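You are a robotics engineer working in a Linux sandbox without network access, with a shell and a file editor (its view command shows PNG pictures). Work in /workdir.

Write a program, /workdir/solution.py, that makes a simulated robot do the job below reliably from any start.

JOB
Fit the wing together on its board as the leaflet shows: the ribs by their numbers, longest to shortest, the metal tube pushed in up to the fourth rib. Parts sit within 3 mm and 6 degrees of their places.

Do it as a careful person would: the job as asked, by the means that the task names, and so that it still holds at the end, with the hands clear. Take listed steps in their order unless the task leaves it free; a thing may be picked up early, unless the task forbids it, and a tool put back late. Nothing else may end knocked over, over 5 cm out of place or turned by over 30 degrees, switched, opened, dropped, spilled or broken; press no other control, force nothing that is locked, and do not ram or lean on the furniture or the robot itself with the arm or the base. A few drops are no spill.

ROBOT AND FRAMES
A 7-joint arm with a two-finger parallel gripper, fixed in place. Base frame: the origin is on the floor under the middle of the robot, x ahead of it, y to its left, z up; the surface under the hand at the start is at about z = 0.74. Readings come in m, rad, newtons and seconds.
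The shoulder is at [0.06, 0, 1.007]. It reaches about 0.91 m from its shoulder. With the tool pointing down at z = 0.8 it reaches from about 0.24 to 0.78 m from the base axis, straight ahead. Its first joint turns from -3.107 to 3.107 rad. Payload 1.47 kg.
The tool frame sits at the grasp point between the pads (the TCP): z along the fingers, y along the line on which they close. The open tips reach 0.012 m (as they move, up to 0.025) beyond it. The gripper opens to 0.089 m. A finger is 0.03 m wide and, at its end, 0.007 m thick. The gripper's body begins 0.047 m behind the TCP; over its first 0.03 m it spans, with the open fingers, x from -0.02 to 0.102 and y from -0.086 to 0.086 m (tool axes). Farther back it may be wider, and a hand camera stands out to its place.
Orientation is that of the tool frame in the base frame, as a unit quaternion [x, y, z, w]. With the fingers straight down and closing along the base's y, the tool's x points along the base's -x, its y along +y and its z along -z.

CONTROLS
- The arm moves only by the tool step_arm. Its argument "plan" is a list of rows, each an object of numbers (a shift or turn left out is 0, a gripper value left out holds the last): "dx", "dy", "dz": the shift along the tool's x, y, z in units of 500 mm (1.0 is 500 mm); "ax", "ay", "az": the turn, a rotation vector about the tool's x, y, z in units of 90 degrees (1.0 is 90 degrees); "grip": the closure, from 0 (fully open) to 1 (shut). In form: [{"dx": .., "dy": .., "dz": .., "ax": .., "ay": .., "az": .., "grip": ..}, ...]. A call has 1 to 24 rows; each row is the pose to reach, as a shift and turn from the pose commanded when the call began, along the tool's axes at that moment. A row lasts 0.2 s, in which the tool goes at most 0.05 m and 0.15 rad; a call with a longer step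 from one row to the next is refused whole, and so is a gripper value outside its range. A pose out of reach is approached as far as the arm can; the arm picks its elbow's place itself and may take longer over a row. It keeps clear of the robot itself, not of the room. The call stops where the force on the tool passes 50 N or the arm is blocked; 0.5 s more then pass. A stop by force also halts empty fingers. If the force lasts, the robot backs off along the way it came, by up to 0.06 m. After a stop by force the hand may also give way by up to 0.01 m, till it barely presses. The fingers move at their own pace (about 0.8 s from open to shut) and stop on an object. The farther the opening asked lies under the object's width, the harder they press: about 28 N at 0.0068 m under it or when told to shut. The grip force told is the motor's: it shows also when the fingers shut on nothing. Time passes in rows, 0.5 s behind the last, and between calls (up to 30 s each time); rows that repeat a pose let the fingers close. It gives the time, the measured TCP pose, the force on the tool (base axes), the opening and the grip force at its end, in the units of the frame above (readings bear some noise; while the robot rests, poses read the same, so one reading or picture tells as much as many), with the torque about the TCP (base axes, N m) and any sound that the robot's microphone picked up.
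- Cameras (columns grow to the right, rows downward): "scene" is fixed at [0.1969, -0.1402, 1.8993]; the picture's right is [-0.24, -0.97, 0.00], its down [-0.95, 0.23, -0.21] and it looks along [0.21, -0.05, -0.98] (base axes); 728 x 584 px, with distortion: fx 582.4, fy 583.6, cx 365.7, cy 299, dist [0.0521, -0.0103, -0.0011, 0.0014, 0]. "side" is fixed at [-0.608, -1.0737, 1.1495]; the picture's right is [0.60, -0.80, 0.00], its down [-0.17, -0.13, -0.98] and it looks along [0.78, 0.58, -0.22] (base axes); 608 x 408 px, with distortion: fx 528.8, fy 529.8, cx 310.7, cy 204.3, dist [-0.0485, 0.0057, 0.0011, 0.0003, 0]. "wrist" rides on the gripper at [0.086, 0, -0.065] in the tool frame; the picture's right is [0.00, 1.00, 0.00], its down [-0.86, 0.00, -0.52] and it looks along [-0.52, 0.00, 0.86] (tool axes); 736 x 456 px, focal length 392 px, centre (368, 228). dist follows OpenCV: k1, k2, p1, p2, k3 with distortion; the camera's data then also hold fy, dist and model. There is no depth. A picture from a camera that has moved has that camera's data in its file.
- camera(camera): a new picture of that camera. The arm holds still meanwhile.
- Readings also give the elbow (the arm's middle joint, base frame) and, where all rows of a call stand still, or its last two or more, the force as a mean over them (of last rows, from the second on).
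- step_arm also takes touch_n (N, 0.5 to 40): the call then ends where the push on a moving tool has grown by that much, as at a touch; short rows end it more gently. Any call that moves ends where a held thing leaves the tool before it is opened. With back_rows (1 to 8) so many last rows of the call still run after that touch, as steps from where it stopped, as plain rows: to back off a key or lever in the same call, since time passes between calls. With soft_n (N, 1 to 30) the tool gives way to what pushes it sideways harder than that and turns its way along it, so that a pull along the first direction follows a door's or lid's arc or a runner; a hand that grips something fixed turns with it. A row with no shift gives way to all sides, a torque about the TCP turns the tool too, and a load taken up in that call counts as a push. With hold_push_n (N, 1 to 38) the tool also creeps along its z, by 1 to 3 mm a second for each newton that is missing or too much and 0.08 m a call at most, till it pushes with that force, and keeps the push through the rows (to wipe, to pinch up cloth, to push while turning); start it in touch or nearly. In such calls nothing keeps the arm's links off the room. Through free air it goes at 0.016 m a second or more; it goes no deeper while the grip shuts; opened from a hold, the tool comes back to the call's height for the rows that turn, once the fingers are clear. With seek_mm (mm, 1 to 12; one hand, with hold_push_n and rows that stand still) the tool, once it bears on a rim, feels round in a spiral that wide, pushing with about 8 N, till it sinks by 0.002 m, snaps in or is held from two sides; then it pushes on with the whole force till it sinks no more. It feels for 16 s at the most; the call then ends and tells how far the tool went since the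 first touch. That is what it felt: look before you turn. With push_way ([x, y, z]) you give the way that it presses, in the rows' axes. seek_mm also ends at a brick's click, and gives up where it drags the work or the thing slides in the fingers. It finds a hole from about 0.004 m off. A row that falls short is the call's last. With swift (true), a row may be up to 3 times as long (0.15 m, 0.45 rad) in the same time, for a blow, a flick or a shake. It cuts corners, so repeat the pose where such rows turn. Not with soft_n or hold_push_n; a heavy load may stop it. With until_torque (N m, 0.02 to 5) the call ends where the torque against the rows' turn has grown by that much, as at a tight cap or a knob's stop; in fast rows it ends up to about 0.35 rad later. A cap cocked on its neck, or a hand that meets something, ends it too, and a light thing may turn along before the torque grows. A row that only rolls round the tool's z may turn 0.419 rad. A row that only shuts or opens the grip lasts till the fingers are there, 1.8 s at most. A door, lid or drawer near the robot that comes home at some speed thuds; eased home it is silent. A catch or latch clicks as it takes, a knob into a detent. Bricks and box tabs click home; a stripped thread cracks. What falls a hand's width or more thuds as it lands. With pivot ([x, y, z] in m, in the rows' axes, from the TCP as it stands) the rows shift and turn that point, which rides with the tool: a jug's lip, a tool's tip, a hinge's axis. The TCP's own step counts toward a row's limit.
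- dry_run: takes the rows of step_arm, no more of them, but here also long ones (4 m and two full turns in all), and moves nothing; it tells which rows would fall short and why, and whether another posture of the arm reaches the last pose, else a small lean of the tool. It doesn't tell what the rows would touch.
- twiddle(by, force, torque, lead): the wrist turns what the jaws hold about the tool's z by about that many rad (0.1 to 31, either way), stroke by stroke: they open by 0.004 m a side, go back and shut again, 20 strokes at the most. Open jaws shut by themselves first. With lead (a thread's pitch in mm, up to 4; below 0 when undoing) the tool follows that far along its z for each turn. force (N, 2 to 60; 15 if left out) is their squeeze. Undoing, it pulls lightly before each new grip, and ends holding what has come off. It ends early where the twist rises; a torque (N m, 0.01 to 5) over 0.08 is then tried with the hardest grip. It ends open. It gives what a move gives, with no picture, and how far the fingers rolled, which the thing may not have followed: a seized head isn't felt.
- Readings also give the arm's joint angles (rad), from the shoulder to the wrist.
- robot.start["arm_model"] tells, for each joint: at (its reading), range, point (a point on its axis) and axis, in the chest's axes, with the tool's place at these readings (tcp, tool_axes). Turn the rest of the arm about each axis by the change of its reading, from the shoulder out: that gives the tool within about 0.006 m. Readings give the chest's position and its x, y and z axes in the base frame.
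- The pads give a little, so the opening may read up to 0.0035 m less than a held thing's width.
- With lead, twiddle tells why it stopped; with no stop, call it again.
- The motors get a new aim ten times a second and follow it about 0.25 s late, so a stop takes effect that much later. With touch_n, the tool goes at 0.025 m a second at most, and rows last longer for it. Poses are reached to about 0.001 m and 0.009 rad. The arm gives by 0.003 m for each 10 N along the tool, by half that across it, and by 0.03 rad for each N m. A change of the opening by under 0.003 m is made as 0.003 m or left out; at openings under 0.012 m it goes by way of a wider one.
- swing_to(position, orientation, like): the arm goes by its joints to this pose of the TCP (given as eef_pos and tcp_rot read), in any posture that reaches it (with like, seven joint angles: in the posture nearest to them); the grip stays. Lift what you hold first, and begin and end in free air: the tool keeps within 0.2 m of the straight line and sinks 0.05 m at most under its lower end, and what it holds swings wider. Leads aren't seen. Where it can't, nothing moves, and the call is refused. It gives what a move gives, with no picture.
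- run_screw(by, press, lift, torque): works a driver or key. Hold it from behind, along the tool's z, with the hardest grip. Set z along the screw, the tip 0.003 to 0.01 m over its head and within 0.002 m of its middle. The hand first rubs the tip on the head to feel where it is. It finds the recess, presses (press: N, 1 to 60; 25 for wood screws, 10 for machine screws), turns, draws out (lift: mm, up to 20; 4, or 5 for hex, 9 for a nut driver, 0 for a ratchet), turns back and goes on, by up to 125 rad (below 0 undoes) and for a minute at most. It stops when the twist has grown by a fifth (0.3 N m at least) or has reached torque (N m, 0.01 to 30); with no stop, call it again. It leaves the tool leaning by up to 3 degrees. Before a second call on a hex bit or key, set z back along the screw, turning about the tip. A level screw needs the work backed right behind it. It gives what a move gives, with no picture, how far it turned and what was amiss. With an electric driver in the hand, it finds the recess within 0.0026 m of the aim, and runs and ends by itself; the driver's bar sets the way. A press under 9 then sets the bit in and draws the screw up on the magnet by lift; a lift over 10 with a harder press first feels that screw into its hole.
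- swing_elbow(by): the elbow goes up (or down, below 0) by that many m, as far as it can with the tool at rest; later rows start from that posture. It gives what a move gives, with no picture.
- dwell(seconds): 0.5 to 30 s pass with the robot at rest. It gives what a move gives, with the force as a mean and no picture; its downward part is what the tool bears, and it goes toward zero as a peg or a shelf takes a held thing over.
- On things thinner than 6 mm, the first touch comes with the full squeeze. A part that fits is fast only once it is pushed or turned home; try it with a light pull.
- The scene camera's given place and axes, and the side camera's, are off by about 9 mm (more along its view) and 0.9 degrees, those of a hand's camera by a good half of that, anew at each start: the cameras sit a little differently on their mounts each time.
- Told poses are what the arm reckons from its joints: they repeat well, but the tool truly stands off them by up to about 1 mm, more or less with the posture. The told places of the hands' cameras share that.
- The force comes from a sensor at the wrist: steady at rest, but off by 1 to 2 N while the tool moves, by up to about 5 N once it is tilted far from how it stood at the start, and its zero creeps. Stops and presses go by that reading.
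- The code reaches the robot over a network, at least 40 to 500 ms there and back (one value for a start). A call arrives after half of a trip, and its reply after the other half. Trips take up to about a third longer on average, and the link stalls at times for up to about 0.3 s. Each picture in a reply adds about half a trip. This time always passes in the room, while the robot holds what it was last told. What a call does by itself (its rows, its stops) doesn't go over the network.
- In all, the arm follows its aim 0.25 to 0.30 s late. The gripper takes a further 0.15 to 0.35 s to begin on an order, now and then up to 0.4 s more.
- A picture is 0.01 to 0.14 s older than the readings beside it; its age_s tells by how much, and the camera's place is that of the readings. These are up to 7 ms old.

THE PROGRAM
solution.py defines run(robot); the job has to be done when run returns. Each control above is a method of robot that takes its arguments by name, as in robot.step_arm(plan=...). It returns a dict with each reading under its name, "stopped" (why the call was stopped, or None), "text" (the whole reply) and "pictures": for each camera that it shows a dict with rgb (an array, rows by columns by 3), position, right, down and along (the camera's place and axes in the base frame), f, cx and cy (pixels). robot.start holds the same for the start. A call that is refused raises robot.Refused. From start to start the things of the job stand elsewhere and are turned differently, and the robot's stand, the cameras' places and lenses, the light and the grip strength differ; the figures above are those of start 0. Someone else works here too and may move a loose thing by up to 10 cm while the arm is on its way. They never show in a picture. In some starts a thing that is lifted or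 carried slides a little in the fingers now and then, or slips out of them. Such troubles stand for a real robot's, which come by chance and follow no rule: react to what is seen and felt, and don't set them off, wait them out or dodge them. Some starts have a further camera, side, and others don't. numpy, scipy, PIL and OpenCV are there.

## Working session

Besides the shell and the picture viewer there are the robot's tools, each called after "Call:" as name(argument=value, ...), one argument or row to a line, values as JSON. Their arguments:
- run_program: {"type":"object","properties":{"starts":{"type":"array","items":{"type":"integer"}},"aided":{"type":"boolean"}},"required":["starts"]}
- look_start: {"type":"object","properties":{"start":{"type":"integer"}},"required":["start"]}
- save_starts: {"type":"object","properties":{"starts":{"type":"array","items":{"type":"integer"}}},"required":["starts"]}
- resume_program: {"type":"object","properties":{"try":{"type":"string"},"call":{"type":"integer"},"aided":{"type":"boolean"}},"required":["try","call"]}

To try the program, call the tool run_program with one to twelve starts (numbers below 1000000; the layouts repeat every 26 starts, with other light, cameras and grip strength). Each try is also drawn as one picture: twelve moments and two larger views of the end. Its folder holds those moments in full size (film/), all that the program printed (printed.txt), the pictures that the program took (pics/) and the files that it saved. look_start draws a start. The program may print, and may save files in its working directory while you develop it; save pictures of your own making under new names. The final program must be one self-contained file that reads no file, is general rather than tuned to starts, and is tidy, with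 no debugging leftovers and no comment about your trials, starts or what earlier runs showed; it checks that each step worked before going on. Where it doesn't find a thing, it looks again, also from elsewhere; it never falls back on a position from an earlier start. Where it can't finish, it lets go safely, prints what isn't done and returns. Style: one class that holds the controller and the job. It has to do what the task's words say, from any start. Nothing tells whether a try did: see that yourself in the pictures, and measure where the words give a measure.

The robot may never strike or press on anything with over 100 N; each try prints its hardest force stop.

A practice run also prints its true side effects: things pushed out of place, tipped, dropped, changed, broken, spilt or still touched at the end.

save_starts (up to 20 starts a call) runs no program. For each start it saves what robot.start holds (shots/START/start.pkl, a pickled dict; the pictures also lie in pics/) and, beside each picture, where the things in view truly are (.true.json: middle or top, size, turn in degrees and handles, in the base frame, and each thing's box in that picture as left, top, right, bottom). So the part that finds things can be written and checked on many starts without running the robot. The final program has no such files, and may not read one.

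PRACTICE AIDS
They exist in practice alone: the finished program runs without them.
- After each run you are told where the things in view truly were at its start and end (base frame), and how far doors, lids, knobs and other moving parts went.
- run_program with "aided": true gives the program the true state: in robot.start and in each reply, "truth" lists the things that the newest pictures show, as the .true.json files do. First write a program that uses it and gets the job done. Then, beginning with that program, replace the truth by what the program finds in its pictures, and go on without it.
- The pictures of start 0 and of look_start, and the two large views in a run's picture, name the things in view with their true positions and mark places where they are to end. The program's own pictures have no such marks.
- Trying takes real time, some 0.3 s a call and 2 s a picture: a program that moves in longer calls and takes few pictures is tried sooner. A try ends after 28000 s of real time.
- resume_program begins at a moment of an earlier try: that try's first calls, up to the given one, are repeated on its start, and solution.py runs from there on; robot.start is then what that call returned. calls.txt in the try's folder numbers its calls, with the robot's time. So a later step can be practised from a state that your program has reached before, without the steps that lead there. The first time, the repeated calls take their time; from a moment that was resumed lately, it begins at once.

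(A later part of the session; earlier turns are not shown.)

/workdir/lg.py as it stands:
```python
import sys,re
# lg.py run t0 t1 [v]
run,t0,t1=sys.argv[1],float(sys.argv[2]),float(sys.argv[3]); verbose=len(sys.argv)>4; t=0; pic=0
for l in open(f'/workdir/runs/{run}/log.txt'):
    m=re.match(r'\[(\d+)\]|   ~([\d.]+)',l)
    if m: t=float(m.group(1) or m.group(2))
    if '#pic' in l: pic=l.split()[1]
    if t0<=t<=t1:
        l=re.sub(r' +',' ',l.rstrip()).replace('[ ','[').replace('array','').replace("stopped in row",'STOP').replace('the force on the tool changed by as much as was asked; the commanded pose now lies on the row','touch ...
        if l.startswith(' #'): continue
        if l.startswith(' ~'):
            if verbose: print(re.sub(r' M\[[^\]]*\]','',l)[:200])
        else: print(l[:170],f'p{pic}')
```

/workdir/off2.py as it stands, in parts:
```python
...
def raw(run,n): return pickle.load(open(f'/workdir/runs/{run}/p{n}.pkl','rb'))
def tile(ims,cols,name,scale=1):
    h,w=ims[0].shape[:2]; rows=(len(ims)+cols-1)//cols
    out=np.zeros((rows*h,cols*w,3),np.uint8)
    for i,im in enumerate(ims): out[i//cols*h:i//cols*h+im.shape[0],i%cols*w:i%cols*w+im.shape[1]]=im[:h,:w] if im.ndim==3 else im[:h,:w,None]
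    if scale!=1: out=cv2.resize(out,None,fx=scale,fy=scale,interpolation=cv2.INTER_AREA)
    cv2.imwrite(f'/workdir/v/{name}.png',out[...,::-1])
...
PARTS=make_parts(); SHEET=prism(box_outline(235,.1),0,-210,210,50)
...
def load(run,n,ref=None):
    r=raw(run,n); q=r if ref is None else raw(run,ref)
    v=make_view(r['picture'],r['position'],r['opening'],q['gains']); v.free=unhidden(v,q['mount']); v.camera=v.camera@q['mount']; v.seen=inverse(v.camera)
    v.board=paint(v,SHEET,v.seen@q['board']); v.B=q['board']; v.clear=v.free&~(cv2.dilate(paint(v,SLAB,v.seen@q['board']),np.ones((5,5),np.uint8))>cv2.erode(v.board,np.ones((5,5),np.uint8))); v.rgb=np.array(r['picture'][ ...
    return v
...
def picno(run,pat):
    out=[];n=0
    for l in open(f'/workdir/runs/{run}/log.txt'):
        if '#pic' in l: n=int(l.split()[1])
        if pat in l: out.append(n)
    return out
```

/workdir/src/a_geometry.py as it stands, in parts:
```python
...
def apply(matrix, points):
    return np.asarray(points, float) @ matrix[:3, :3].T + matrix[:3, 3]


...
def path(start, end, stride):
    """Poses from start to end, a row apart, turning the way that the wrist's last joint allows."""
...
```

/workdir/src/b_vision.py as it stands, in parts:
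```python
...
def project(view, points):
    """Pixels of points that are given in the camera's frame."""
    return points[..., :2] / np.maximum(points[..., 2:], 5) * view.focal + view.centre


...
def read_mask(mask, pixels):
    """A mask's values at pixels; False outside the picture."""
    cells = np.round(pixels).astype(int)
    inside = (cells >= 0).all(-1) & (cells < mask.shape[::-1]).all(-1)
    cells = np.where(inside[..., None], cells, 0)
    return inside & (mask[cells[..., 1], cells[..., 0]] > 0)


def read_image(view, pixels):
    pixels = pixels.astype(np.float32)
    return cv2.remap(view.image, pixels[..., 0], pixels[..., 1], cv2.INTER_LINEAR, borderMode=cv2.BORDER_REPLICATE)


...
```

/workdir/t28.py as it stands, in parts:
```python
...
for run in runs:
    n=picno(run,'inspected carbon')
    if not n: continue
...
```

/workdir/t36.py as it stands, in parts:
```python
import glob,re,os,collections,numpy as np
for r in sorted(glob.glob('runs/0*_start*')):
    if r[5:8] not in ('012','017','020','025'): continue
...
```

Call:
run_program(
  starts=[0,1,2,3,4,5,6,8,9,11,12,13],
)

```text
start 0: the program ran to its end; ended at 861 s after 629 calls; force stops 0; side effects: wing rib3 is still touched; picture: runs/026_start0/film.png
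truly, at the start (base frame, m): main spar middle [0.425, -0.402, 0.759], turned 3.0 degrees; rear spar middle [0.482, -0.715, 0.746], turned -17.0 degrees; leading edge middle [0.43, -0.496, 0.759], turned 3.0 degrees; trailing edge middle [0.432, -0.536, 0.756], turned 3.0 degrees; carbon spar middle [0.428, -0.464, 0.756], turned 3.0 degrees; joiner tube middle [0.435, -0.577, 0.756], turned 3.0 degrees; plywood rib middle [0.458, 0.239, 0.757], turned -96.0 degrees; plywood rib middle [0.45, 0.161, 0.757], turned -96.0 degrees; plywood rib middle [0.463, 0.291, 0.756], turned -96.0 degrees; plywood rib middle [0.445, 0.11, 0.756], turned -96.0 degrees; plywood rib middle [0.455, 0.213, 0.756], turned -96.0 degrees; plywood rib middle [0.461, 0.265, 0.755], turned -96.0 degrees; plywood rib middle [0.447, 0.135, 0.755], turned -96.0 degrees; plywood rib middle [0.453, 0.187, 0.754], turned -96.0 degrees; wing tip block middle [0.309, 0.217, 0.748], turned 139.0 degrees; building board middle [0.425, -0.15, 0.753], turned -90.0 degrees
truly, at the end (base frame, m): main spar middle [0.465, -0.146, 0.767], turned -90.0 degrees; rear spar middle [0.397, -0.147, 0.766], turned -87.0 degrees; leading edge middle [0.508, -0.146, 0.767], turned -92.0 degrees; trailing edge middle [0.354, -0.146, 0.764], turned -84.0 degrees; carbon spar middle [0.428, -0.464, 0.756], turned 3.0 degrees; joiner tube middle [0.435, -0.577, 0.756], turned 3.0 degrees; plywood rib middle [0.43, 0.009, 0.773], turned -89.0 degrees; plywood rib middle [0.431, -0.035, 0.773], turned -89.0 degrees; plywood rib middle [0.433, -0.081, 0.776], turned -86.0 degrees; plywood rib middle [0.436, -0.101, 0.775], turned 0.0 degrees; plywood rib middle [0.453, 0.223, 0.756], turned -95.0 degrees; plywood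 rib middle [0.458, 0.277, 0.755], turned -95.0 degrees; plywood rib middle [0.446, 0.145, 0.755], turned -95.0 degrees; plywood rib middle [0.451, 0.197, 0.754], turned -95.0 degrees; wing tip block middle [0.309, 0.217, 0.748], turned 139.0 degrees; building board middle [0.425, -0.15, 0.753], turned -90.0 degrees
drops {'': 0.52, 'rib 2': 0.43, 'tip block': 0.81}
clings 66 1 407
clings 0 0 465
clings 123 14 426
clings 65 23 424
rib 2: dropped on purpose
rib 2: it still lies on its side
rib 3: it is no longer where it was seen
stray 0.78
rib 3: it does not sit in its place
rib 3: it does not sit in its place
rib 3: it does not sit in its place
rib 3: it still lies on its side
rib 3: the fingers did not get round it
rib 3: the fingers did not get round it
rib 3: the fingers did not get round it
rib 3: the fingers did not get round it
rib 3: the fingers did not get round it
dev limit

start 1: the program ran to its end; ended at 3485 s after 2325 calls; force stops 0; side effects: none; picture: runs/026_start1/film.png
truly, at the start (base frame, m): main spar middle [0.515, -0.296, 0.759], turned 1.0 degrees; rear spar middle [0.526, -0.335, 0.758], turned -5.0 degrees; leading edge middle [0.519, -0.397, 0.759], turned -5.0 degrees; trailing edge middle [0.516, -0.437, 0.756], turned -5.0 degrees; carbon spar middle [0.522, -0.365, 0.756], turned -5.0 degrees; joiner tube middle [0.512, -0.478, 0.756], turned -5.0 degrees; plywood rib middle [0.505, 0.432, 0.757], turned -97.0 degrees; plywood rib middle [0.496, 0.355, 0.757], turned -97.0 degrees; plywood rib middle [0.511, 0.484, 0.756], turned -97.0 degrees; plywood rib middle [0.489, 0.303, 0.756], turned -97.0 degrees; plywood rib middle [0.502, 0.407, 0.756], turned -97.0 degrees; plywood rib middle [0.508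, 0.458, 0.755], turned -97.0 degrees; plywood rib middle [0.492, 0.329, 0.755], turned -97.0 degrees; plywood rib middle [0.499, 0.381, 0.754], turned -97.0 degrees; wing tip block middle [0.336, 0.447, 0.748], turned -15.0 degrees; strip rest middle [0.52, -0.389, 0.748], turned -95.0 degrees
truly, at the end (base frame, m): main spar middle [0.465, 0.004, 0.767], turned -90.0 degrees; rear spar middle [0.397, 0.003, 0.766], turned -87.0 degrees; leading edge middle [0.508, 0.005, 0.767], turned -92.0 degrees; trailing edge middle [0.355, 0.005, 0.764], turned -84.0 degrees; carbon spar middle [0.522, -0.366, 0.756], turned -5.0 degrees; joiner tube middle [0.512, -0.478, 0.756], turned -5.0 degrees; plywood rib middle [0.43, 0.159, 0.773], turned -90.0 degrees; plywood rib middle [0.431, 0.115, 0.773], turned -90.0 degrees; plywood rib middle [0.432, 0.071, 0.772], turned -90.0 degrees; plywood rib middle [0.433, 0.027, 0.772], turned -90.0 degrees; plywood rib middle [0.435, -0.017, 0.772], turned -90.0 degrees; plywood rib middle [0.436, -0.061, 0.771], turned -90.0 degrees; plywood rib middle [0.437, -0.105, 0.771], turned -90.0 degrees; plywood rib middle [0.455, 0.009, 0.774], turned 0.0 degrees; wing tip block middle [0.336, 0.447, 0.748], turned -15.0 degrees; strip rest middle [0.52, -0.39, 0.748], turned -95.0 degrees
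drops {'': 0.34, 'rib 8': 0.74, 'tube': 0.65}
clings 57 4 427
clings 127 3 410
clings 111 4 389
clings 66 24 369
rib 8: dropped on purpose
stray -0.28
stray -0.28
stray -0.29
stray -0.28
rib 8: it is nowhere to be seen
stray -0.28
stray -0.28
stray -0.29
stray -0.29
rib 8: it is nowhere to be seen
stray -0.29
stray -0.29
stray -0.29
stray -0.27
rib 8: it is nowhere to be seen
stray -0.28
stray -0.28
stray -0.29
stray -0.29
rib 8: it is nowhere to be seen
stray -0.29
stray -0.28
stray -0.29
stray -0.28
rib 8: it is nowhere to be seen
stray -0.29
stray -0.29
stray -0.28
stray -0.28
rib 8: it is nowhere to be seen
stray -0.29
stray -0.28
stray -0.29
stray -0.28
rib 8: it is nowhere to be seen
stray -0.28
stray -0.28
stray -0.29
stray -0.28
rib 8: it is nowhere to be seen
stray -0.28
stray -0.29
stray -0.28
stray -0.28
rib 8: it is nowhere to be seen
Stopped: the rib 8 could not be fitted.
Not done: rib 8, carbon spar, tip block, tube

start 2: the program ran to its end; ended at 1222 s after 710 calls; force stops 0; side effects: none; picture: runs/026_start2/film.png
truly, at the start (base frame, m): main spar middle [0.63, 0.248, 0.759], turned 46.0 degrees; rear spar middle [0.653, 0.225, 0.758], turned 46.0 degrees; leading edge middle [0.701, 0.008, 0.747], turned -136.0 degrees; trailing edge middle [0.726, 0.153, 0.756], turned 46.0 degrees; carbon spar middle [0.675, 0.203, 0.756], turned 46.0 degrees; joiner tube middle [0.756, 0.125, 0.756], turned 46.0 degrees; plywood rib middle [0.058, 0.679, 0.757], turned -27.0 degrees; plywood rib middle [0.127, 0.643, 0.757], turned -27.0 degrees; plywood rib middle [0.011, 0.702, 0.756], turned -27.0 degrees; plywood rib middle [0.174, 0.62, 0.756], turned -27.0 degrees; plywood rib middle [0.081, 0.667, 0.756], turned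 -27.0 degrees; plywood rib middle [0.035, 0.69, 0.755], turned -27.0 degrees; plywood rib middle [0.15, 0.632, 0.755], turned -27.0 degrees; plywood rib middle [0.104, 0.655, 0.754], turned -27.0 degrees; wing tip block middle [0.039, 0.52, 0.748], turned -117.0 degrees; rib rack middle [0.093, 0.661, 0.745], turned -27.0 degrees
truly, at the end (base frame, m): main spar middle [0.397, 0.403, 0.769], turned 135.0 degrees; rear spar middle [0.653, 0.225, 0.758], turned 46.0 degrees; leading edge middle [0.701, 0.008, 0.747], turned -136.0 degrees; trailing edge middle [0.726, 0.153, 0.756], turned 46.0 degrees; carbon spar middle [0.675, 0.203, 0.756], turned 46.0 degrees; joiner tube middle [0.756, 0.125, 0.756], turned 46.0 degrees; plywood rib middle [0.058, 0.679, 0.757], turned -27.0 degrees; plywood rib middle [0.127, 0.643, 0.757], turned -27.0 degrees; plywood rib middle [0.011, 0.702, 0.756], turned -27.0 degrees; plywood rib middle [0.174, 0.62, 0.756], turned -27.0 degrees; plywood rib middle [0.081, 0.667, 0.756], turned -27.0 degrees; plywood rib middle [0.035, 0.69, 0.755], turned -27.0 degrees; plywood rib middle [0.15, 0.632, 0.755], turned -27.0 degrees; plywood rib middle [0.104, 0.655, 0.754], turned -27.0 degrees; wing tip block middle [0.039, 0.52, 0.748], turned -117.0 degrees; building board middle [0.371, 0.371, 0.753], turned -45.0 degrees
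drops {'main spar': 0.5, 'rib 1': 0.64, 'carbon spar': 0.24}
clings 99 1 429
main spar: dropped on purpose
clings 63 4 354
main spar: it does not sit in its place
clings 0 0 429
main spar: it does not sit in its place
clings 0 0 430
main spar: it does not sit in its place
clings 0 0 439
main spar: it does not sit in its place
clings 0 0 440
main spar: it does not sit in its place
clings 0 0 427
main spar: it does not sit in its place
clings 0 0 431
main spar: it does not sit in its place
clings 0 0 437
main spar: it does not sit in its place
clings 0 0 429
main spar: it does not sit in its place
Stopped: the main spar could not be fitted.
Not done: main spar, rear spar, leading edge, trailing edge, rib 1, rib 2, rib 3, rib 4, rib 5, rib 6, rib 7, rib 8, carbon spar, tip block, tube

start 3: the program ran to its end; ended at 1002 s after 714 calls; force stops 0; side effects: none; picture: runs/026_start3/film.png
truly, at the start (base frame, m): main spar middle [0.596, 0.234, 0.759], turned 50.0 degrees; rear spar middle [0.774, -0.032, 0.746], turned -148.0 degrees; leading edge middle [0.669, 0.172, 0.759], turned 50.0 degrees; trailing edge middle [0.7, 0.147, 0.756], turned 50.0 degrees; carbon spar middle [0.644, 0.193, 0.756], turned 50.0 degrees; joiner tube middle [0.731, 0.121, 0.756], turned 50.0 degrees; plywood rib middle [0.152, 0.721, 0.757], turned -68.0 degrees; plywood rib middle [0.181, 0.649, 0.757], turned -68.0 degrees; plywood rib middle [0.133, 0.77, 0.756], turned -68.0 degrees; plywood rib middle [0.2, 0.601, 0.756], turned -68.0 degrees; plywood rib middle [0.162, 0.697, 0.756], turned -68.0 degrees; plywood rib middle [0.143, 0.745, 0.755], turned -68.0 degrees; plywood rib middle [0.191, 0.625, 0.755], turned -68.0 degrees; plywood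 rib middle [0.171, 0.673, 0.754], turned -68.0 degrees; wing tip block middle [0.09, 0.497, 0.748], turned 163.0 degrees; building board middle [0.371, 0.371, 0.753], turned -45.0 degrees
truly, at the end (base frame, m): main spar middle [0.397, 0.402, 0.767], turned -45.0 degrees; rear spar middle [0.349, 0.354, 0.766], turned -42.0 degrees; leading edge middle [0.426, 0.433, 0.767], turned -47.0 degrees; trailing edge middle [0.317, 0.325, 0.764], turned -39.0 degrees; carbon spar middle [0.412, 0.415, 0.777], turned 135.0 degrees; joiner tube middle [0.3, 0.46, 0.772], turned -45.0 degrees; plywood rib middle [0.262, 0.486, 0.773], turned -45.0 degrees; plywood rib middle [0.294, 0.456, 0.773], turned -45.0 degrees; plywood rib middle [0.326, 0.426, 0.772], turned -45.0 degrees; plywood rib middle [0.358, 0.396, 0.772], turned -45.0 degrees; plywood rib middle [0.39, 0.366, 0.772], turned -45.0 degrees; plywood rib middle [0.422, 0.336, 0.771], turned -45.0 degrees; plywood rib middle [0.454, 0.305, 0.771], turned -45.0 degrees; plywood rib middle [0.487, 0.275, 0.77], turned -45.0 degrees; wing tip block middle [0.499, 0.263, 0.768], turned -45.0 degrees; building board middle [0.371, 0.371, 0.753], turned -45.0 degrees
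drops {'': 0.88, 'rib 1': 0.16, 'carbon spar': 0.62}
clings 60 5 401
clings 0 0 447
clings 102 2 415
clings 54 25 415
rib 1: dropped on purpose
stray 0.41
rib 1: the fingers did not get round it
rib 1: the fingers did not get round it
rib 1: the fingers did not get round it
rib 1: it still lies on its side
clings 84 0 430
carbon spar: dropped on purpose
clings 23 1 344
tip block: the fingers did not get round it
The wing is assembled.

start 4: the program ran to its end; ended at 1041 s after 680 calls; force stops 0; side effects: none; picture: runs/026_start4/film.png
truly, at the start (base frame, m): main spar middle [0.661, 0.213, 0.759], turned 48.0 degrees; rear spar middle [0.685, 0.192, 0.758], turned 48.0 degrees; leading edge middle [0.731, 0.149, 0.759], turned 48.0 degrees; trailing edge middle [0.761, 0.123, 0.756], turned 48.0 degrees; carbon spar middle [0.707, 0.17, 0.756], turned 48.0 degrees; joiner tube middle [0.792, 0.096, 0.756], turned 48.0 degrees; plywood rib middle [0.17, 0.645, 0.757], turned -28.0 degrees; plywood rib middle [0.239, 0.608, 0.757], turned -28.0 degrees; plywood rib middle [0.124, 0.67, 0.756], turned -28.0 degrees; plywood rib middle [0.285, 0.584, 0.756], turned -28.0 degrees; plywood rib middle [0.193, 0.633, 0.756], turned -28.0 degrees; plywood rib middle [0.147, 0.658, 0.755], turned -28.0 degrees; plywood rib middle [0.262, 0.596, 0.755], turned -28.0 degrees; plywood rib middle [0.216, 0.621, 0.754], turned -28.0 degrees; wing tip block middle [0.02, 0.763, 0.748], turned 153.0 degrees; rib rack middle [0.205, 0.627, 0.745], turned -28.0 degrees
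truly, at the end (base frame, m): main spar middle [0.433, 0.367, 0.767], turned -45.0 degrees; rear spar middle [0.385, 0.319, 0.766], turned -42.0 degrees; leading edge middle [0.462, 0.398, 0.767], turned -47.0 degrees; trailing edge middle [0.353, 0.29, 0.764], turned -39.0 degrees; carbon spar middle [0.449, 0.379, 0.777], turned -45.0 degrees; joiner tube middle [0.336, 0.425, 0.772], turned -45.0 degrees; plywood rib middle [0.298, 0.451, 0.773], turned -45.0 degrees; plywood rib middle [0.33, 0.421, 0.773], turned -45.0 degrees; plywood rib middle [0.362, 0.391, 0.772], turned -45.0 degrees; plywood rib middle [0.394, 0.361, 0.772], turned -45.0 degrees; plywood rib middle [0.426, 0.331, 0.772], turned -45.0 degrees; plywood rib middle [0.458, 0.301, 0.771], turned -45.0 degrees; plywood rib middle [0.49, 0.27, 0.771], turned -45.0 degrees; plywood rib middle [0.522, 0.24, 0.77], turned -45.0 degrees; wing tip block middle [0.534, 0.228, 0.768], turned -45.0 degrees; building board middle [0.407, 0.336, 0.753], turned -45.0 degrees
drops {'trailing edge': 0.88, 'rib 6': 0.43, 'tube': 0.16}
clings 150 2 471
clings 140 5 464
clings 78 3 427
clings 27 28 418
trailing edge: dropped on purpose
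clings 43 31 386
rib 6: dropped on purpose
rib 6: the fingers did not get round it
rib 6: it still lies on its side
clings 96 12 450
tube: dropped on purpose
The wing is assembled.

start 5: the program ran to its end; ended at 1044 s after 714 calls; force stops 0; side effects: none; picture: runs/026_start5/film.png
truly, at the start (base frame, m): main spar middle [0.686, 0.154, 0.759], turned 48.0 degrees; rear spar middle [0.759, 0.173, 0.758], turned 48.0 degrees; leading edge middle [0.756, 0.09, 0.759], turned 48.0 degrees; trailing edge middle [0.786, 0.063, 0.756], turned 48.0 degrees; carbon spar middle [0.732, 0.111, 0.756], turned 48.0 degrees; joiner tube middle [0.816, 0.036, 0.756], turned 48.0 degrees; plywood rib middle [0.224, 0.66, 0.757], turned -63.0 degrees; plywood rib middle [0.259, 0.59, 0.757], turned -63.0 degrees; plywood rib middle [0.2, 0.707, 0.756], turned -63.0 degrees; plywood rib middle [0.282, 0.544, 0.756], turned -63.0 degrees; plywood rib middle [0.235, 0.637, 0.756], turned -63.0 degrees; plywood rib middle [0.212, 0.683, 0.755], turned -63.0 degrees; plywood rib middle [0.27, 0.567, 0.755], turned -63.0 degrees; plywood rib middle [0.247, 0.614, 0.754], turned -63.0 degrees; wing tip block middle [0.199, 0.39, 0.748], turned -136.0 degrees; rib rack middle [0.241, 0.625, 0.745], turned -63.0 degrees
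truly, at the end (base frame, m): main spar middle [0.503, 0.367, 0.767], turned -45.0 degrees; rear spar middle [0.455, 0.319, 0.766], turned -42.0 degrees; leading edge middle [0.532, 0.398, 0.767], turned -47.0 degrees; trailing edge middle [0.423, 0.29, 0.764], turned -39.0 degrees; carbon spar middle [0.516, 0.382, 0.777], turned -45.0 degrees; joiner tube middle [0.816, 0.036, 0.756], turned 48.0 degrees; plywood rib middle [0.368, 0.452, 0.773], turned -45.0 degrees; plywood rib middle [0.4, 0.422, 0.773], turned -45.0 degrees; plywood rib middle [0.432, 0.392, 0.772], turned -45.0 degrees; plywood rib middle [0.465, 0.361, 0.772], turned -45.0 degrees; plywood rib middle [0.497, 0.331, 0.772], turned -45.0 degrees; plywood rib middle [0.529, 0.301, 0.771], turned -45.0 degrees; plywood rib middle [0.561, 0.271, 0.771], turned -45.0 degrees; plywood rib middle [0.593, 0.241, 0.77], turned -45.0 degrees; wing tip block middle [0.302, 0.317, 0.757], turned -119.0 degrees; building board middle [0.477, 0.336, 0.753], turned -45.0 degrees
drops {'': 0.14, 'rib 5': 0.28, 'tip block': 0.41}
clings 80 0 436
clings 135 6 444
clings 98 0 403
clings 90 22 368
rib 5: dropped on purpose
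rib 5: it still lies on its side
clings 78 2 416
tip block: dropped on purpose
tip block: the fingers did not get round it
tip block: the hand did not get to it
tip block: the hand did not get to it
tip block: the hand did not get to it
tip block: the hand did not get to it
tip block: the hand did not get to it
tip block: the hand did not get to it
tip block: the hand did not get to it
tip block: the hand did not get to it
dev limit

start 6: the program ran to its end; ended at 1082 s after 742 calls; force stops 0; side effects: none; picture: runs/026_start6/film.png
truly, at the start (base frame, m): main spar middle [0.5, -0.25, 0.759], turned -2.0 degrees; rear spar middle [0.499, -0.282, 0.758], turned -2.0 degrees; leading edge middle [0.496, -0.345, 0.759], turned -2.0 degrees; trailing edge middle [0.494, -0.385, 0.756], turned -2.0 degrees; carbon spar middle [0.497, -0.313, 0.756], turned -2.0 degrees; joiner tube middle [0.493, -0.426, 0.756], turned -2.0 degrees; plywood rib middle [0.445, 0.392, 0.757], turned -111.0 degrees; plywood rib middle [0.417, 0.319, 0.757], turned -111.0 degrees; plywood rib middle [0.463, 0.441, 0.756], turned -111.0 degrees; plywood rib middle [0.398, 0.271, 0.756], turned -111.0 degrees; plywood rib middle [0.435, 0.368, 0.756], turned -111.0 degrees; plywood rib middle [0.454, 0.416, 0.755], turned -111.0 degrees; plywood rib middle [0.408, 0.295, 0.755], turned -111.0 degrees; plywood rib middle [0.426, 0.344, 0.754], turned -111.0 degrees; wing tip block middle [0.488, 0.568, 0.748], turned 84.0 degrees; strip rest middle [0.496, -0.337, 0.748], turned -92.0 degrees
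truly, at the end (base frame, m): main spar middle [0.465, 0.003, 0.767], turned -90.0 degrees; rear spar middle [0.397, 0.003, 0.766], turned -87.0 degrees; leading edge middle [0.508, 0.005, 0.767], turned -92.0 degrees; trailing edge middle [0.354, 0.005, 0.764], turned -84.0 degrees; carbon spar middle [0.485, 0.004, 0.777], turned -90.0 degrees; joiner tube middle [0.438, 0.113, 0.772], turned -90.0 degrees; plywood rib middle [0.429, 0.158, 0.773], turned -90.0 degrees; plywood rib middle [0.431, 0.115, 0.773], turned -90.0 degrees; plywood rib middle [0.432, 0.07, 0.772], turned -90.0 degrees; plywood rib middle [0.434, 0.026, 0.772], turned -90.0 degrees; plywood rib middle [0.435, -0.017, 0.772], turned -90.0 degrees; plywood rib middle [0.436, -0.062, 0.771], turned -90.0 degrees; plywood rib middle [0.438, -0.106, 0.771], turned -90.0 degrees; plywood rib middle [0.439, -0.15, 0.77], turned -90.0 degrees; wing tip block middle [0.439, -0.167, 0.768], turned -90.0 degrees; building board middle [0.425, 0.0, 0.753], turned -90.0 degrees
drops {'': 0.45, 'rib 6': 0.08, 'carbon spar': 0.06}
clings 103 2 390
clings 123 2 431
clings 116 7 393
clings 83 26 395
rib 6: dropped on purpose
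rib 6: it still lies on its side
rib 7: it slipped out of the fingers
rib 7: the fingers did not get round it
rib 7: it still lies on its side
clings 84 9 414
carbon spar: dropped on purpose
clings 154 9 405
The wing is assembled.

start 8: the program ran to its end; ended at 947 s after 665 calls; force stops 0; side effects: none; picture: runs/026_start8/film.png
truly, at the start (base frame, m): main spar middle [0.604, 0.241, 0.755], turned -132.0 degrees; rear spar middle [0.725, -0.025, 0.746], turned 50.0 degrees; leading edge middle [0.658, 0.128, 0.759], turned 44.0 degrees; trailing edge middle [0.686, 0.1, 0.756], turned 44.0 degrees; carbon spar middle [0.636, 0.151, 0.756], turned 44.0 degrees; joiner tube middle [0.715, 0.071, 0.756], turned 44.0 degrees; plywood rib middle [0.108, 0.712, 0.757], turned -70.0 degrees; plywood rib middle [0.135, 0.639, 0.757], turned -70.0 degrees; plywood rib middle [0.09, 0.761, 0.756], turned -70.0 degrees; plywood rib middle [0.153, 0.59, 0.756], turned -70.0 degrees; plywood rib middle [0.117, 0.688, 0.756], turned -70.0 degrees; plywood rib middle [0.099, 0.737, 0.755], turned -70.0 degrees; plywood rib middle [0.144, 0.615, 0.755], turned -70.0 degrees; plywood rib middle [0.126, 0.663, 0.754], turned -70.0 degrees; wing tip block middle [0.014, 0.537, 0.748], turned -169.0 degrees; rib rack middle [0.121, 0.676, 0.745], turned -70.0 degrees
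truly, at the end (base frame, m): main spar middle [0.362, 0.367, 0.767], turned -45.0 degrees; rear spar middle [0.314, 0.319, 0.766], turned -42.0 degrees; leading edge middle [0.391, 0.398, 0.767], turned -47.0 degrees; trailing edge middle [0.282, 0.289, 0.764], turned -39.0 degrees; carbon spar middle [0.376, 0.38, 0.777], turned -45.0 degrees; joiner tube middle [0.265, 0.425, 0.772], turned -45.0 degrees; plywood rib middle [0.227, 0.451, 0.773], turned -45.0 degrees; plywood rib middle [0.259, 0.421, 0.773], turned -45.0 degrees; plywood rib middle [0.291, 0.391, 0.772], turned -45.0 degrees; plywood rib middle [0.324, 0.361, 0.772], turned -45.0 degrees; plywood rib middle [0.355, 0.331, 0.772], turned -45.0 degrees; plywood rib middle [0.388, 0.301, 0.771], turned -45.0 degrees; plywood rib middle [0.42, 0.27, 0.771], turned -45.0 degrees; plywood rib middle [0.452, 0.24, 0.77], turned -45.0 degrees; wing tip block middle [0.464, 0.228, 0.768], turned -45.0 degrees; building board middle [0.336, 0.336, 0.753], turned -45.0 degrees
drops {'trailing edge': 0.37, 'rib 2': 0.69, 'carbon spar': 0.56}
clings 73 2 409
clings 0 0 429
clings 110 2 394
clings 51 23 392
trailing edge: dropped on purpose
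trailing edge: the fingers did not get round it
clings 63 41 420
rib 2: dropped on purpose
clings 77 0 415
carbon spar: dropped on purpose
clings 0 0 271
carbon spar: it had fallen over and is laid down again
clings 174 18 412
The wing is assembled.

start 9: the program ran to its end; ended at 1572 s after 987 calls; force stops 0; side effects: none; picture: runs/026_start9/film.png
truly, at the start (base frame, m): main spar middle [0.545, 0.237, 0.759], turned 46.0 degrees; rear spar middle [0.568, 0.214, 0.758], turned 46.0 degrees; leading edge middle [0.612, 0.17, 0.759], turned 46.0 degrees; trailing edge middle [0.641, 0.142, 0.756], turned 46.0 degrees; carbon spar middle [0.589, 0.192, 0.756], turned 46.0 degrees; joiner tube middle [0.67, 0.114, 0.756], turned 46.0 degrees; plywood rib middle [0.06, 0.722, 0.757], turned -55.0 degrees; plywood rib middle [0.105, 0.658, 0.757], turned -55.0 degrees; plywood rib middle [0.03, 0.765, 0.756], turned -55.0 degrees; plywood rib middle [0.135, 0.616, 0.756], turned -55.0 degrees; plywood rib middle [0.075, 0.701, 0.756], turned -55.0 degrees; plywood rib middle [0.045, 0.743, 0.755], turned -55.0 degrees; plywood rib middle [0.12, 0.637, 0.755], turned -55.0 degrees; plywood rib middle [0.09, 0.68, 0.754], turned -55.0 degrees; wing tip block middle [0.038, 0.538, 0.748], turned -123.0 degrees; strip rest middle [0.607, 0.175, 0.748], turned -44.0 degrees
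truly, at the end (base frame, m): main spar middle [0.361, 0.438, 0.767], turned -45.0 degrees; rear spar middle [0.314, 0.39, 0.766], turned -42.0 degrees; leading edge middle [0.391, 0.469, 0.767], turned -47.0 degrees; trailing edge middle [0.283, 0.36, 0.764], turned -39.0 degrees; carbon spar middle [0.375, 0.453, 0.777], turned -45.0 degrees; joiner tube middle [0.67, 0.114, 0.756], turned 46.0 degrees; plywood rib middle [0.227, 0.522, 0.773], turned -45.0 degrees; plywood rib middle [0.259, 0.492, 0.773], turned -45.0 degrees; plywood rib middle [0.291, 0.462, 0.772], turned -45.0 degrees; plywood rib middle [0.323, 0.432, 0.772], turned -45.0 degrees; plywood rib middle [0.355, 0.402, 0.772], turned -45.0 degrees; plywood rib middle [0.387, 0.372, 0.771], turned -45.0 degrees; plywood rib middle [0.42, 0.342, 0.771], turned -45.0 degrees; plywood rib middle [0.452, 0.312, 0.77], turned -45.0 degrees; wing tip block middle [0.196, 0.444, 0.777], turned -99.0 degrees; strip rest middle [0.607, 0.175, 0.748], turned -44.0 degrees
drops {'': 0.53, 'rib 4': 0.1, 'tip block': 0.47}
clings 108 3 451
clings 148 5 452
clings 124 3 411
clings 87 28 405
rib 4: dropped on purpose
clings 90 6 433
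tip block: dropped on purpose
tip block: the fingers did not get round it
tip block: it is nowhere to be seen
tip block: it is nowhere to be seen
tip block: it is nowhere to be seen
tip block: it is nowhere to be seen
tip block: it is nowhere to be seen
tip block: it is nowhere to be seen
tip block: it is nowhere to be seen
tip block: it is nowhere to be seen
Stopped: the tip block could not be fitted.
Not done: tip block, tube

start 11: the program ran to its end; ended at 2086 s after 1449 calls; force stops 0; side effects: none; picture: runs/026_start11/film.png
truly, at the start (base frame, m): main spar middle [0.421, -0.297, 0.759], turned -1.0 degrees; rear spar middle [0.421, -0.329, 0.758], turned -1.0 degrees; leading edge middle [0.419, -0.392, 0.759], turned -1.0 degrees; trailing edge middle [0.418, -0.432, 0.756], turned -1.0 degrees; carbon spar middle [0.419, -0.36, 0.756], turned -1.0 degrees; joiner tube middle [0.418, -0.473, 0.756], turned -1.0 degrees; plywood rib middle [0.487, 0.345, 0.757], turned -97.0 degrees; plywood rib middle [0.477, 0.267, 0.757], turned -97.0 degrees; plywood rib middle [0.494, 0.396, 0.756], turned -97.0 degrees; plywood rib middle [0.471, 0.216, 0.756], turned -97.0 degrees; plywood rib middle [0.484, 0.319, 0.756], turned -97.0 degrees; plywood rib middle [0.491, 0.371, 0.755], turned -97.0 degrees; plywood rib middle [0.474, 0.242, 0.755], turned -97.0 degrees; plywood rib middle [0.481, 0.293, 0.754], turned -97.0 degrees; wing tip block middle [0.343, 0.327, 0.748], turned -8.0 degrees; building board middle [0.425, -0.05, 0.753], turned -90.0 degrees
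truly, at the end (base frame, m): main spar middle [0.465, -0.047, 0.767], turned -90.0 degrees; rear spar middle [0.398, -0.047, 0.766], turned -87.0 degrees; leading edge middle [0.508, -0.046, 0.767], turned -92.0 degrees; trailing edge middle [0.355, -0.045, 0.764], turned -84.0 degrees; carbon spar middle [0.485, -0.046, 0.777], turned -90.0 degrees; joiner tube middle [0.418, -0.473, 0.756], turned -1.0 degrees; plywood rib middle [0.43, 0.109, 0.773], turned -90.0 degrees; plywood rib middle [0.431, 0.065, 0.773], turned -90.0 degrees; plywood rib middle [0.433, 0.02, 0.772], turned -90.0 degrees; plywood rib middle [0.434, -0.024, 0.772], turned -90.0 degrees; plywood rib middle [0.436, -0.068, 0.772], turned -90.0 degrees; plywood rib middle [0.437, -0.111, 0.771], turned -90.0 degrees; plywood rib middle [0.438, -0.155, 0.771], turned -90.0 degrees; plywood rib middle [0.44, -0.2, 0.77], turned -90.0 degrees; wing tip block middle [0.393, 0.031, 0.784], turned -53.0 degrees; strip rest middle [0.419, -0.384, 0.748], turned -91.0 degrees
drops {'rear spar': 0.24, 'rib 7': 0.66, 'tip block': 0.69}
clings 129 2 404
clings 147 7 510
rear spar: dropped on purpose
clings 89 6 402
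clings 119 4 465
clings 65 34 465
rib 7: dropped on purpose
stray -0.06
stray -0.04
stray -0.04
stray -0.02
stray -0.03
stray -0.04
rib 7: it is nowhere to be seen
stray -0.03
stray -0.02
stray -0.06
stray -0.03
stray -0.05
stray -0.05
rib 7: it is nowhere to be seen
stray -0.05
stray -0.02
rib 7: the fingers did not get round it
rib 7: it still lies on its side
clings 108 4 493
tip block: dropped on purpose
tip block: it is nowhere to be seen
tip block: it is nowhere to be seen
tip block: it is nowhere to be seen
tip block: it is nowhere to be seen
tip block: it is nowhere to be seen
dev limit

start 12: the program ran to its end; ended at 1192 s after 773 calls; force stops 0; side effects: none; picture: runs/026_start12/film.png
truly, at the start (base frame, m): main spar middle [0.484, -0.355, 0.759], turned -1.0 degrees; rear spar middle [0.484, -0.387, 0.758], turned -1.0 degrees; leading edge middle [0.429, -0.636, 0.747], turned -22.0 degrees; trailing edge middle [0.482, -0.49, 0.756], turned -1.0 degrees; carbon spar middle [0.483, -0.418, 0.756], turned -1.0 degrees; joiner tube middle [0.481, -0.531, 0.756], turned -1.0 degrees; plywood rib middle [0.488, 0.317, 0.757], turned -60.0 degrees; plywood rib middle [0.527, 0.249, 0.757], turned -60.0 degrees; plywood rib middle [0.462, 0.362, 0.756], turned -60.0 degrees; plywood rib middle [0.552, 0.204, 0.756], turned -60.0 degrees; plywood rib middle [0.501, 0.294, 0.756], turned -60.0 degrees; plywood rib middle [0.475, 0.34, 0.755], turned -60.0 degrees; plywood rib middle [0.539, 0.227, 0.755], turned -60.0 degrees; plywood rib middle [0.514, 0.272, 0.754], turned -60.0 degrees; wing tip block middle [0.347, 0.197, 0.748], turned -144.0 degrees; building board middle [0.425, -0.1, 0.753], turned -90.0 degrees
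truly, at the end (base frame, m): main spar middle [0.465, -0.094, 0.767], turned -90.0 degrees; rear spar middle [0.397, -0.094, 0.766], turned -87.0 degrees; leading edge middle [0.508, -0.092, 0.767], turned -92.0 degrees; trailing edge middle [0.354, -0.093, 0.764], turned -84.0 degrees; carbon spar middle [0.485, -0.096, 0.777], turned -90.0 degrees; joiner tube middle [0.438, 0.016, 0.772], turned -90.0 degrees; plywood rib middle [0.43, 0.061, 0.773], turned -90.0 degrees; plywood rib middle [0.431, 0.017, 0.773], turned -90.0 degrees; plywood rib middle [0.432, -0.027, 0.772], turned -90.0 degrees; plywood rib middle [0.434, -0.071, 0.772], turned -90.0 degrees; plywood rib middle [0.435, -0.115, 0.772], turned -90.0 degrees; plywood rib middle [0.437, -0.159, 0.771], turned -90.0 degrees; plywood rib middle [0.438, -0.203, 0.771], turned -90.0 degrees; plywood rib middle [0.439, -0.247, 0.77], turned -90.0 degrees; wing tip block middle [0.439, -0.264, 0.768], turned -90.0 degrees; building board middle [0.425, -0.098, 0.753], turned -90.0 degrees
drops {'': 0.46, 'rib 2': 0.24, 'carbon spar': 0.64}
clings 123 2 436
clings 152 4 480
clings 0 0 447
clings 64 32 451
rib 2: dropped on purpose
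stray 0.84
clings 87 0 469
carbon spar: dropped on purpose
carbon spar: the fingers did not get round it
carbon spar: the fingers did not get round it
carbon spar: the fingers did not get round it
carbon spar: the fingers did not get round it
carbon spar: the fingers did not get round it
carbon spar: the fingers did not get round it
carbon spar: the fingers did not get round it
clings 124 11 385
The wing is assembled.

start 13: the program ran to its end; ended at 1393 s after 933 calls; force stops 0; side effects: none; picture: runs/026_start13/film.png
truly, at the start (base frame, m): main spar middle [0.727, 0.171, 0.759], turned 34.0 degrees; rear spar middle [0.744, 0.144, 0.758], turned 34.0 degrees; leading edge middle [0.778, 0.091, 0.759], turned 34.0 degrees; trailing edge middle [0.8, 0.058, 0.756], turned 34.0 degrees; carbon spar middle [0.761, 0.118, 0.756], turned 34.0 degrees; joiner tube middle [0.823, 0.024, 0.756], turned 34.0 degrees; plywood rib middle [0.253, 0.657, 0.757], turned -37.0 degrees; plywood rib middle [0.315, 0.611, 0.757], turned -37.0 degrees; plywood rib middle [0.211, 0.688, 0.756], turned -37.0 degrees; plywood rib middle [0.357, 0.58, 0.756], turned -37.0 degrees; plywood rib middle [0.274, 0.642, 0.756], turned -37.0 degrees; plywood rib middle [0.232, 0.673, 0.755], turned -37.0 degrees; plywood rib middle [0.336, 0.595, 0.755], turned -37.0 degrees; plywood rib middle [0.295, 0.626, 0.754], turned -37.0 degrees; wing tip block middle [0.159, 0.555, 0.748], turned 37.0 degrees; building board middle [0.442, 0.301, 0.753], turned -45.0 degrees
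truly, at the end (base frame, m): main spar middle [0.468, 0.331, 0.767], turned -45.0 degrees; rear spar middle [0.42, 0.283, 0.766], turned -42.0 degrees; leading edge middle [0.497, 0.363, 0.767], turned -47.0 degrees; trailing edge middle [0.388, 0.254, 0.764], turned -39.0 degrees; carbon spar middle [0.485, 0.342, 0.777], turned -45.0 degrees; joiner tube middle [0.371, 0.39, 0.772], turned -45.0 degrees; plywood rib middle [0.333, 0.416, 0.773], turned -45.0 degrees; plywood rib middle [0.365, 0.386, 0.773], turned -45.0 degrees; plywood rib middle [0.397, 0.356, 0.772], turned -45.0 degrees; plywood rib middle [0.43, 0.325, 0.772], turned -45.0 degrees; plywood rib middle [0.461, 0.295, 0.772], turned -45.0 degrees; plywood rib middle [0.493, 0.265, 0.771], turned -45.0 degrees; plywood rib middle [0.525, 0.235, 0.771], turned -45.0 degrees; plywood rib middle [0.557, 0.205, 0.77], turned -45.0 degrees; wing tip block middle [0.57, 0.192, 0.768], turned -46.0 degrees; building board middle [0.442, 0.301, 0.753], turned -45.0 degrees
drops {'': 0.74, 'rib 1': 0.73, 'carbon spar': 0.45}
clings 92 3 402
clings 120 5 399
clings 121 9 368
clings 74 25 335
rib 1: dropped on purpose
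clings 131 12 389
carbon spar: dropped on purpose
clings 18 3 342
tube: it does not go through the holes
tube: it is nowhere to be seen
tube: it is nowhere to be seen
The wing is assembled.
```

```bash
cd /workdir && for s in 3 4 6 8 12 13; do echo == $s; grep -v '^   ' runs/026_start$s/log.txt | grep -B4 'inspected carbon' | tail -5 | cut -c1-130|tr -s ' '; done; cat > t38.py <<'EOF'
from off2 import *
import sys
C=PARTS[12]; ims=[]
for s in (4,13):
    run=f'026_start{s}'; n0=picno(run,'inspected carbon')[-1]; N=len(glob.glob(f'runs/{run}/p*.pkl'))
    for n in range(n0,N+1):
        v=load(run,n); home=v.B@C.place
        X,Y=np.meshgrid(np.arange(-185,185,.5),np.arange(-10,10,.5))
        p=project(v,apply(v.seen@home,np.dstack([X,Y,0*X+9]))); 
        if not read_mask(v.free,p)[20,[50,690]].any(): continue
        im=np.clip(read_image(v,p)*200/v.white,0,255).astype(np.uint8)*read_mask(v.free,p)[...,None]
        cv2.putText(im,f'{s}/{n} t{v.raw["time"]:.0f}',(300,12),0,.45,(0,255,255),1); im[:10,50]=im[:10,690]=(255,0,0); ims.append(im)
tile(ims,2,'a')
EOF
python t38.py; python lg.py 026_start13 900 1400 | grep -v guesses | head -60 | cut -c1-110
```

```text
== 3
[782] lowered [ 0.2 0.3 -0.1 2.1 2.4 3.8]
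[790] pressed -0.4
[799] pressed -0.5
[807] board [-0.15 0.3 0.06 0.01 -0.01 0.38] 333
[807] inspected carbon spar [-0.7 -0. 0. 0. 0. 0. ] 97 0.8
== 4
[778] lowered [ 0.2 -0.3 0.3 2.7 0.6 -0.5]
[789] pressed -0.1
[797] pressed 0.1
[805] board [-0.08 0.09 0.19 -0.03 -0.03 0.75] 382
[805] inspected carbon spar [0.8 0. 0. 0. 0. 0. ] 125 0.8
== 6
[882] lowered [-0.2 -0.3 0.3 -2.7 -1.4 3.1]
[891] pressed -0.5
[899] pressed -0.4
[906] board [ 0.01 0.1 0.08 0.03 -0. 0.49] 326
[906] inspected carbon spar [-0.2 -0. 0. 0. 0. 0. ] 135 0.3
== 8
[759] lowered [-0.2 -0.6 -1.4 0. 11.5 -3.6]
[769] pressed 0.1
[776] pressed 0.3
[784] board [-0.1 0.36 0.05 0.01 0.07 0.6 ] 327
[784] inspected carbon spar [1.5 0. 0. 0. 0. 0. ] 111 1.5
== 12
[996] lowered [ 0.2 -0.2 -0.1 -1.4 1.9 -2.4]
[1005] pressed 1.0
[1013] pressed 0.6
[1021] board [-2.16 0.03 0.12 -0.01 -0.03 0.42] 360
[1021] inspected carbon spar [ 2. 0. -0. 0. 0. 0.] 143 2.0
== 13
[658] lowered [-1. -0.2 -4.1 2.9 7.3 -2.5]
[667] pressed 0.2
[675] pressed 0.3
[682] board [-0.13 0.35 0.03 -0.01 0.05 0.96] 312
[682] inspected carbon spar [0. 0. 0. 0. 0. 0.] 96 0.0
[900] poked 0 2.8 [-129.5 -0.7 4.4] p85
[909] poked 0 -2.8 [-123.3 -0.2 -1.7] p85
[910] TROUBLE tube it does not go through the holes p85
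[915] ===== tube p85
[935] identified tube 0 [253.7 505.9 746.5] ypr[135.1 9.8 0. ] 0.32 p88
[966] identified tube 0 [346.9 115.2 737.7] ypr[135.1 -0.1 -0. ] 0.34 p93
[1009] identified tube 0 [269.4 490.3 750.3] ypr[135.3 9.4 0. ] 0.39 p99
[1028] identified tube 0 [263.4 496. 748.5] ypr[135.4 9.3 -0.2] 0.37 p102
[1048] identified tube 0 [248.5 510.9 745.5] ypr[135.3 9.7 -0.3] 0.34 p105
[1055] TROUBLE tube it is nowhere to be seen p106
[1059] ===== tube p106
[1076] identified tube 0 [248.5 510.7 745.4] ypr[-44.8 -9.1 -0. ] 0.34 p109
[1108] identified tube 0 [353.2 109.2 738.4] ypr[135. -0.2 -0. ] 0.35 p114
[1151] identified tube 0 [271.2 488.5 750.9] ypr[135.3 9.4 0. ] 0.38 p120
[1169] identified tube 0 [271.8 488.6 752.4] ypr[-46.4 -7.8 0.3] 0.32 p123
[1184] TROUBLE tube it is nowhere to be seen p125
[1187] ===== tube p125
[1205] identified tube 0 [253.7 508.3 748.6] ypr[-46.3 -7.5 0.1] 0.28 p128
[1236] identified tube 0 [355. 106.6 737.1] ypr[135. -0.1 -0. ] 0.32 p133
[1282] identified tube 0 [265.9 494.1 749.9] ypr[135.3 9.3 0. ] 0.39 p139
[1300] identified tube 0 [270.8 489. 751.5] ypr[135.3 10.1 -0.1] 0.41 p142
[1300] grip 0.0 [-28. 0. 23.8] ypr[0. 0. 180.] [248.3 511.3 770. ] ypr[-44.7 -10.1 180. ] 8.0 p142
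[1310] hover [-0. -0.8 0. 0. 0. -15.7] 49 p143
[1341] poked 0 0 [-36. -0. 0.5] p143
[1352] board [0.29 -0.01 0.14 -0.04 0.14 0.02] 326 p144
[1371] pushed -0.9 p144
[1380] board [-0.89 0.05 0.22 0. 0.14 1.17] 272 p145
[1380] inspected leading edge [0. -0.2 -0.2 -0. 1.2 1.4] 203 0.5 p145
[1385] board [-0.21 0.19 0.3 -0.23 0.14 -0.65] 276 p146
[1385] inspected trailing edge [0. -0.1 -0.4 0. 2.5 0.5] 178 0.8 p146
[1391] board [0.89 0.02 0.28 -0.02 -0.23 -0.72] 205 p147
[1391] inspected tip block [-0.1 -0.6 0.1 0. -0. -12.1] 127 1.3 p147
```

View /workdir/v/a.png

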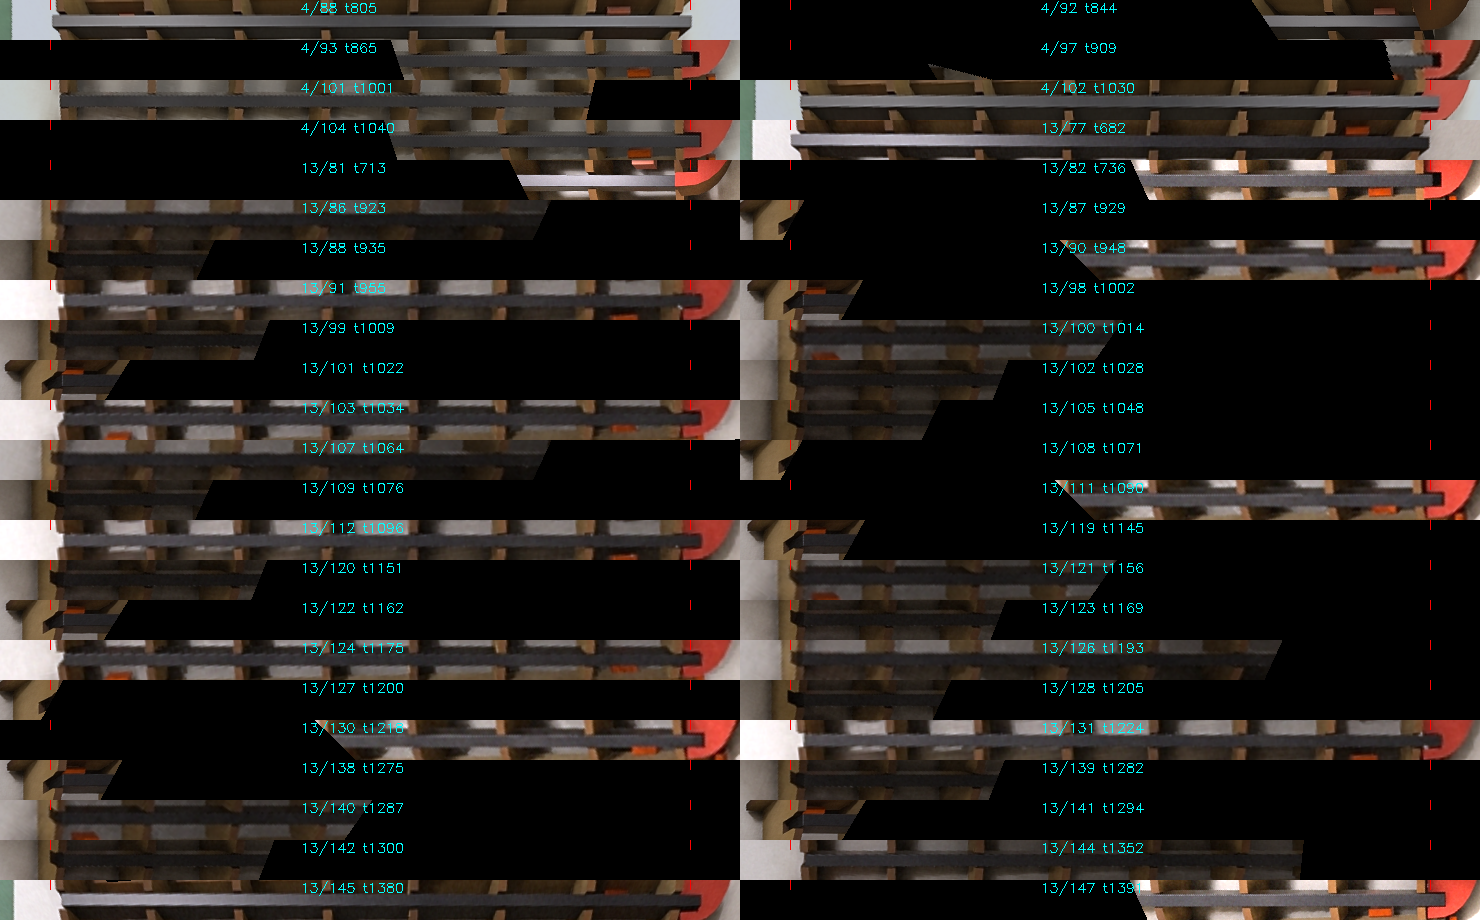

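```bash
cd /workdir && cat > t39.py <<'EOF'
from off2 import *
import sys
C=PARTS[12]; ims=[]
runs=[os.path.basename(r) for r in sorted(glob.glob('runs/0*_start*')) if r[5:8] in ('017','020','026')]
def strip(run,n,x0):
    v=load(run,n); home=v.B@C.place
    X,Y=np.meshgrid(np.arange(x0-20,x0+20,.25),np.arange(-7,7,.25))
    p=project(v,apply(v.seen@home,np.dstack([X,Y,0*X+9]))); 
    im=np.clip(read_image(v,p)*260/v.white,0,255).astype(np.uint8)*read_mask(v.free,p)[...,None]
    cv2.putText(im,f'{run[1:3]}/{run[9:]} t{v.raw["time"]:.0f}',(0,10),0,.4,(0,255,255),1); im[:14,80]=im[-14:,80]=(255,0,0); return im
for run in runs:
    a,b,c=picno(run,'inspected carbon'),picno(run,'inspected tip'),picno(run,'pushed')
    if not(a and b and c): continue
    ims+=[strip(run,a[-1],160),strip(run,b[0]-1,160),strip(run,b[0],160),strip(run,c[0],-160),np.zeros((56,160,3),np.uint8)]
tile(ims,10,'a')
EOF
python t39.py
```

```text
(no output)
```

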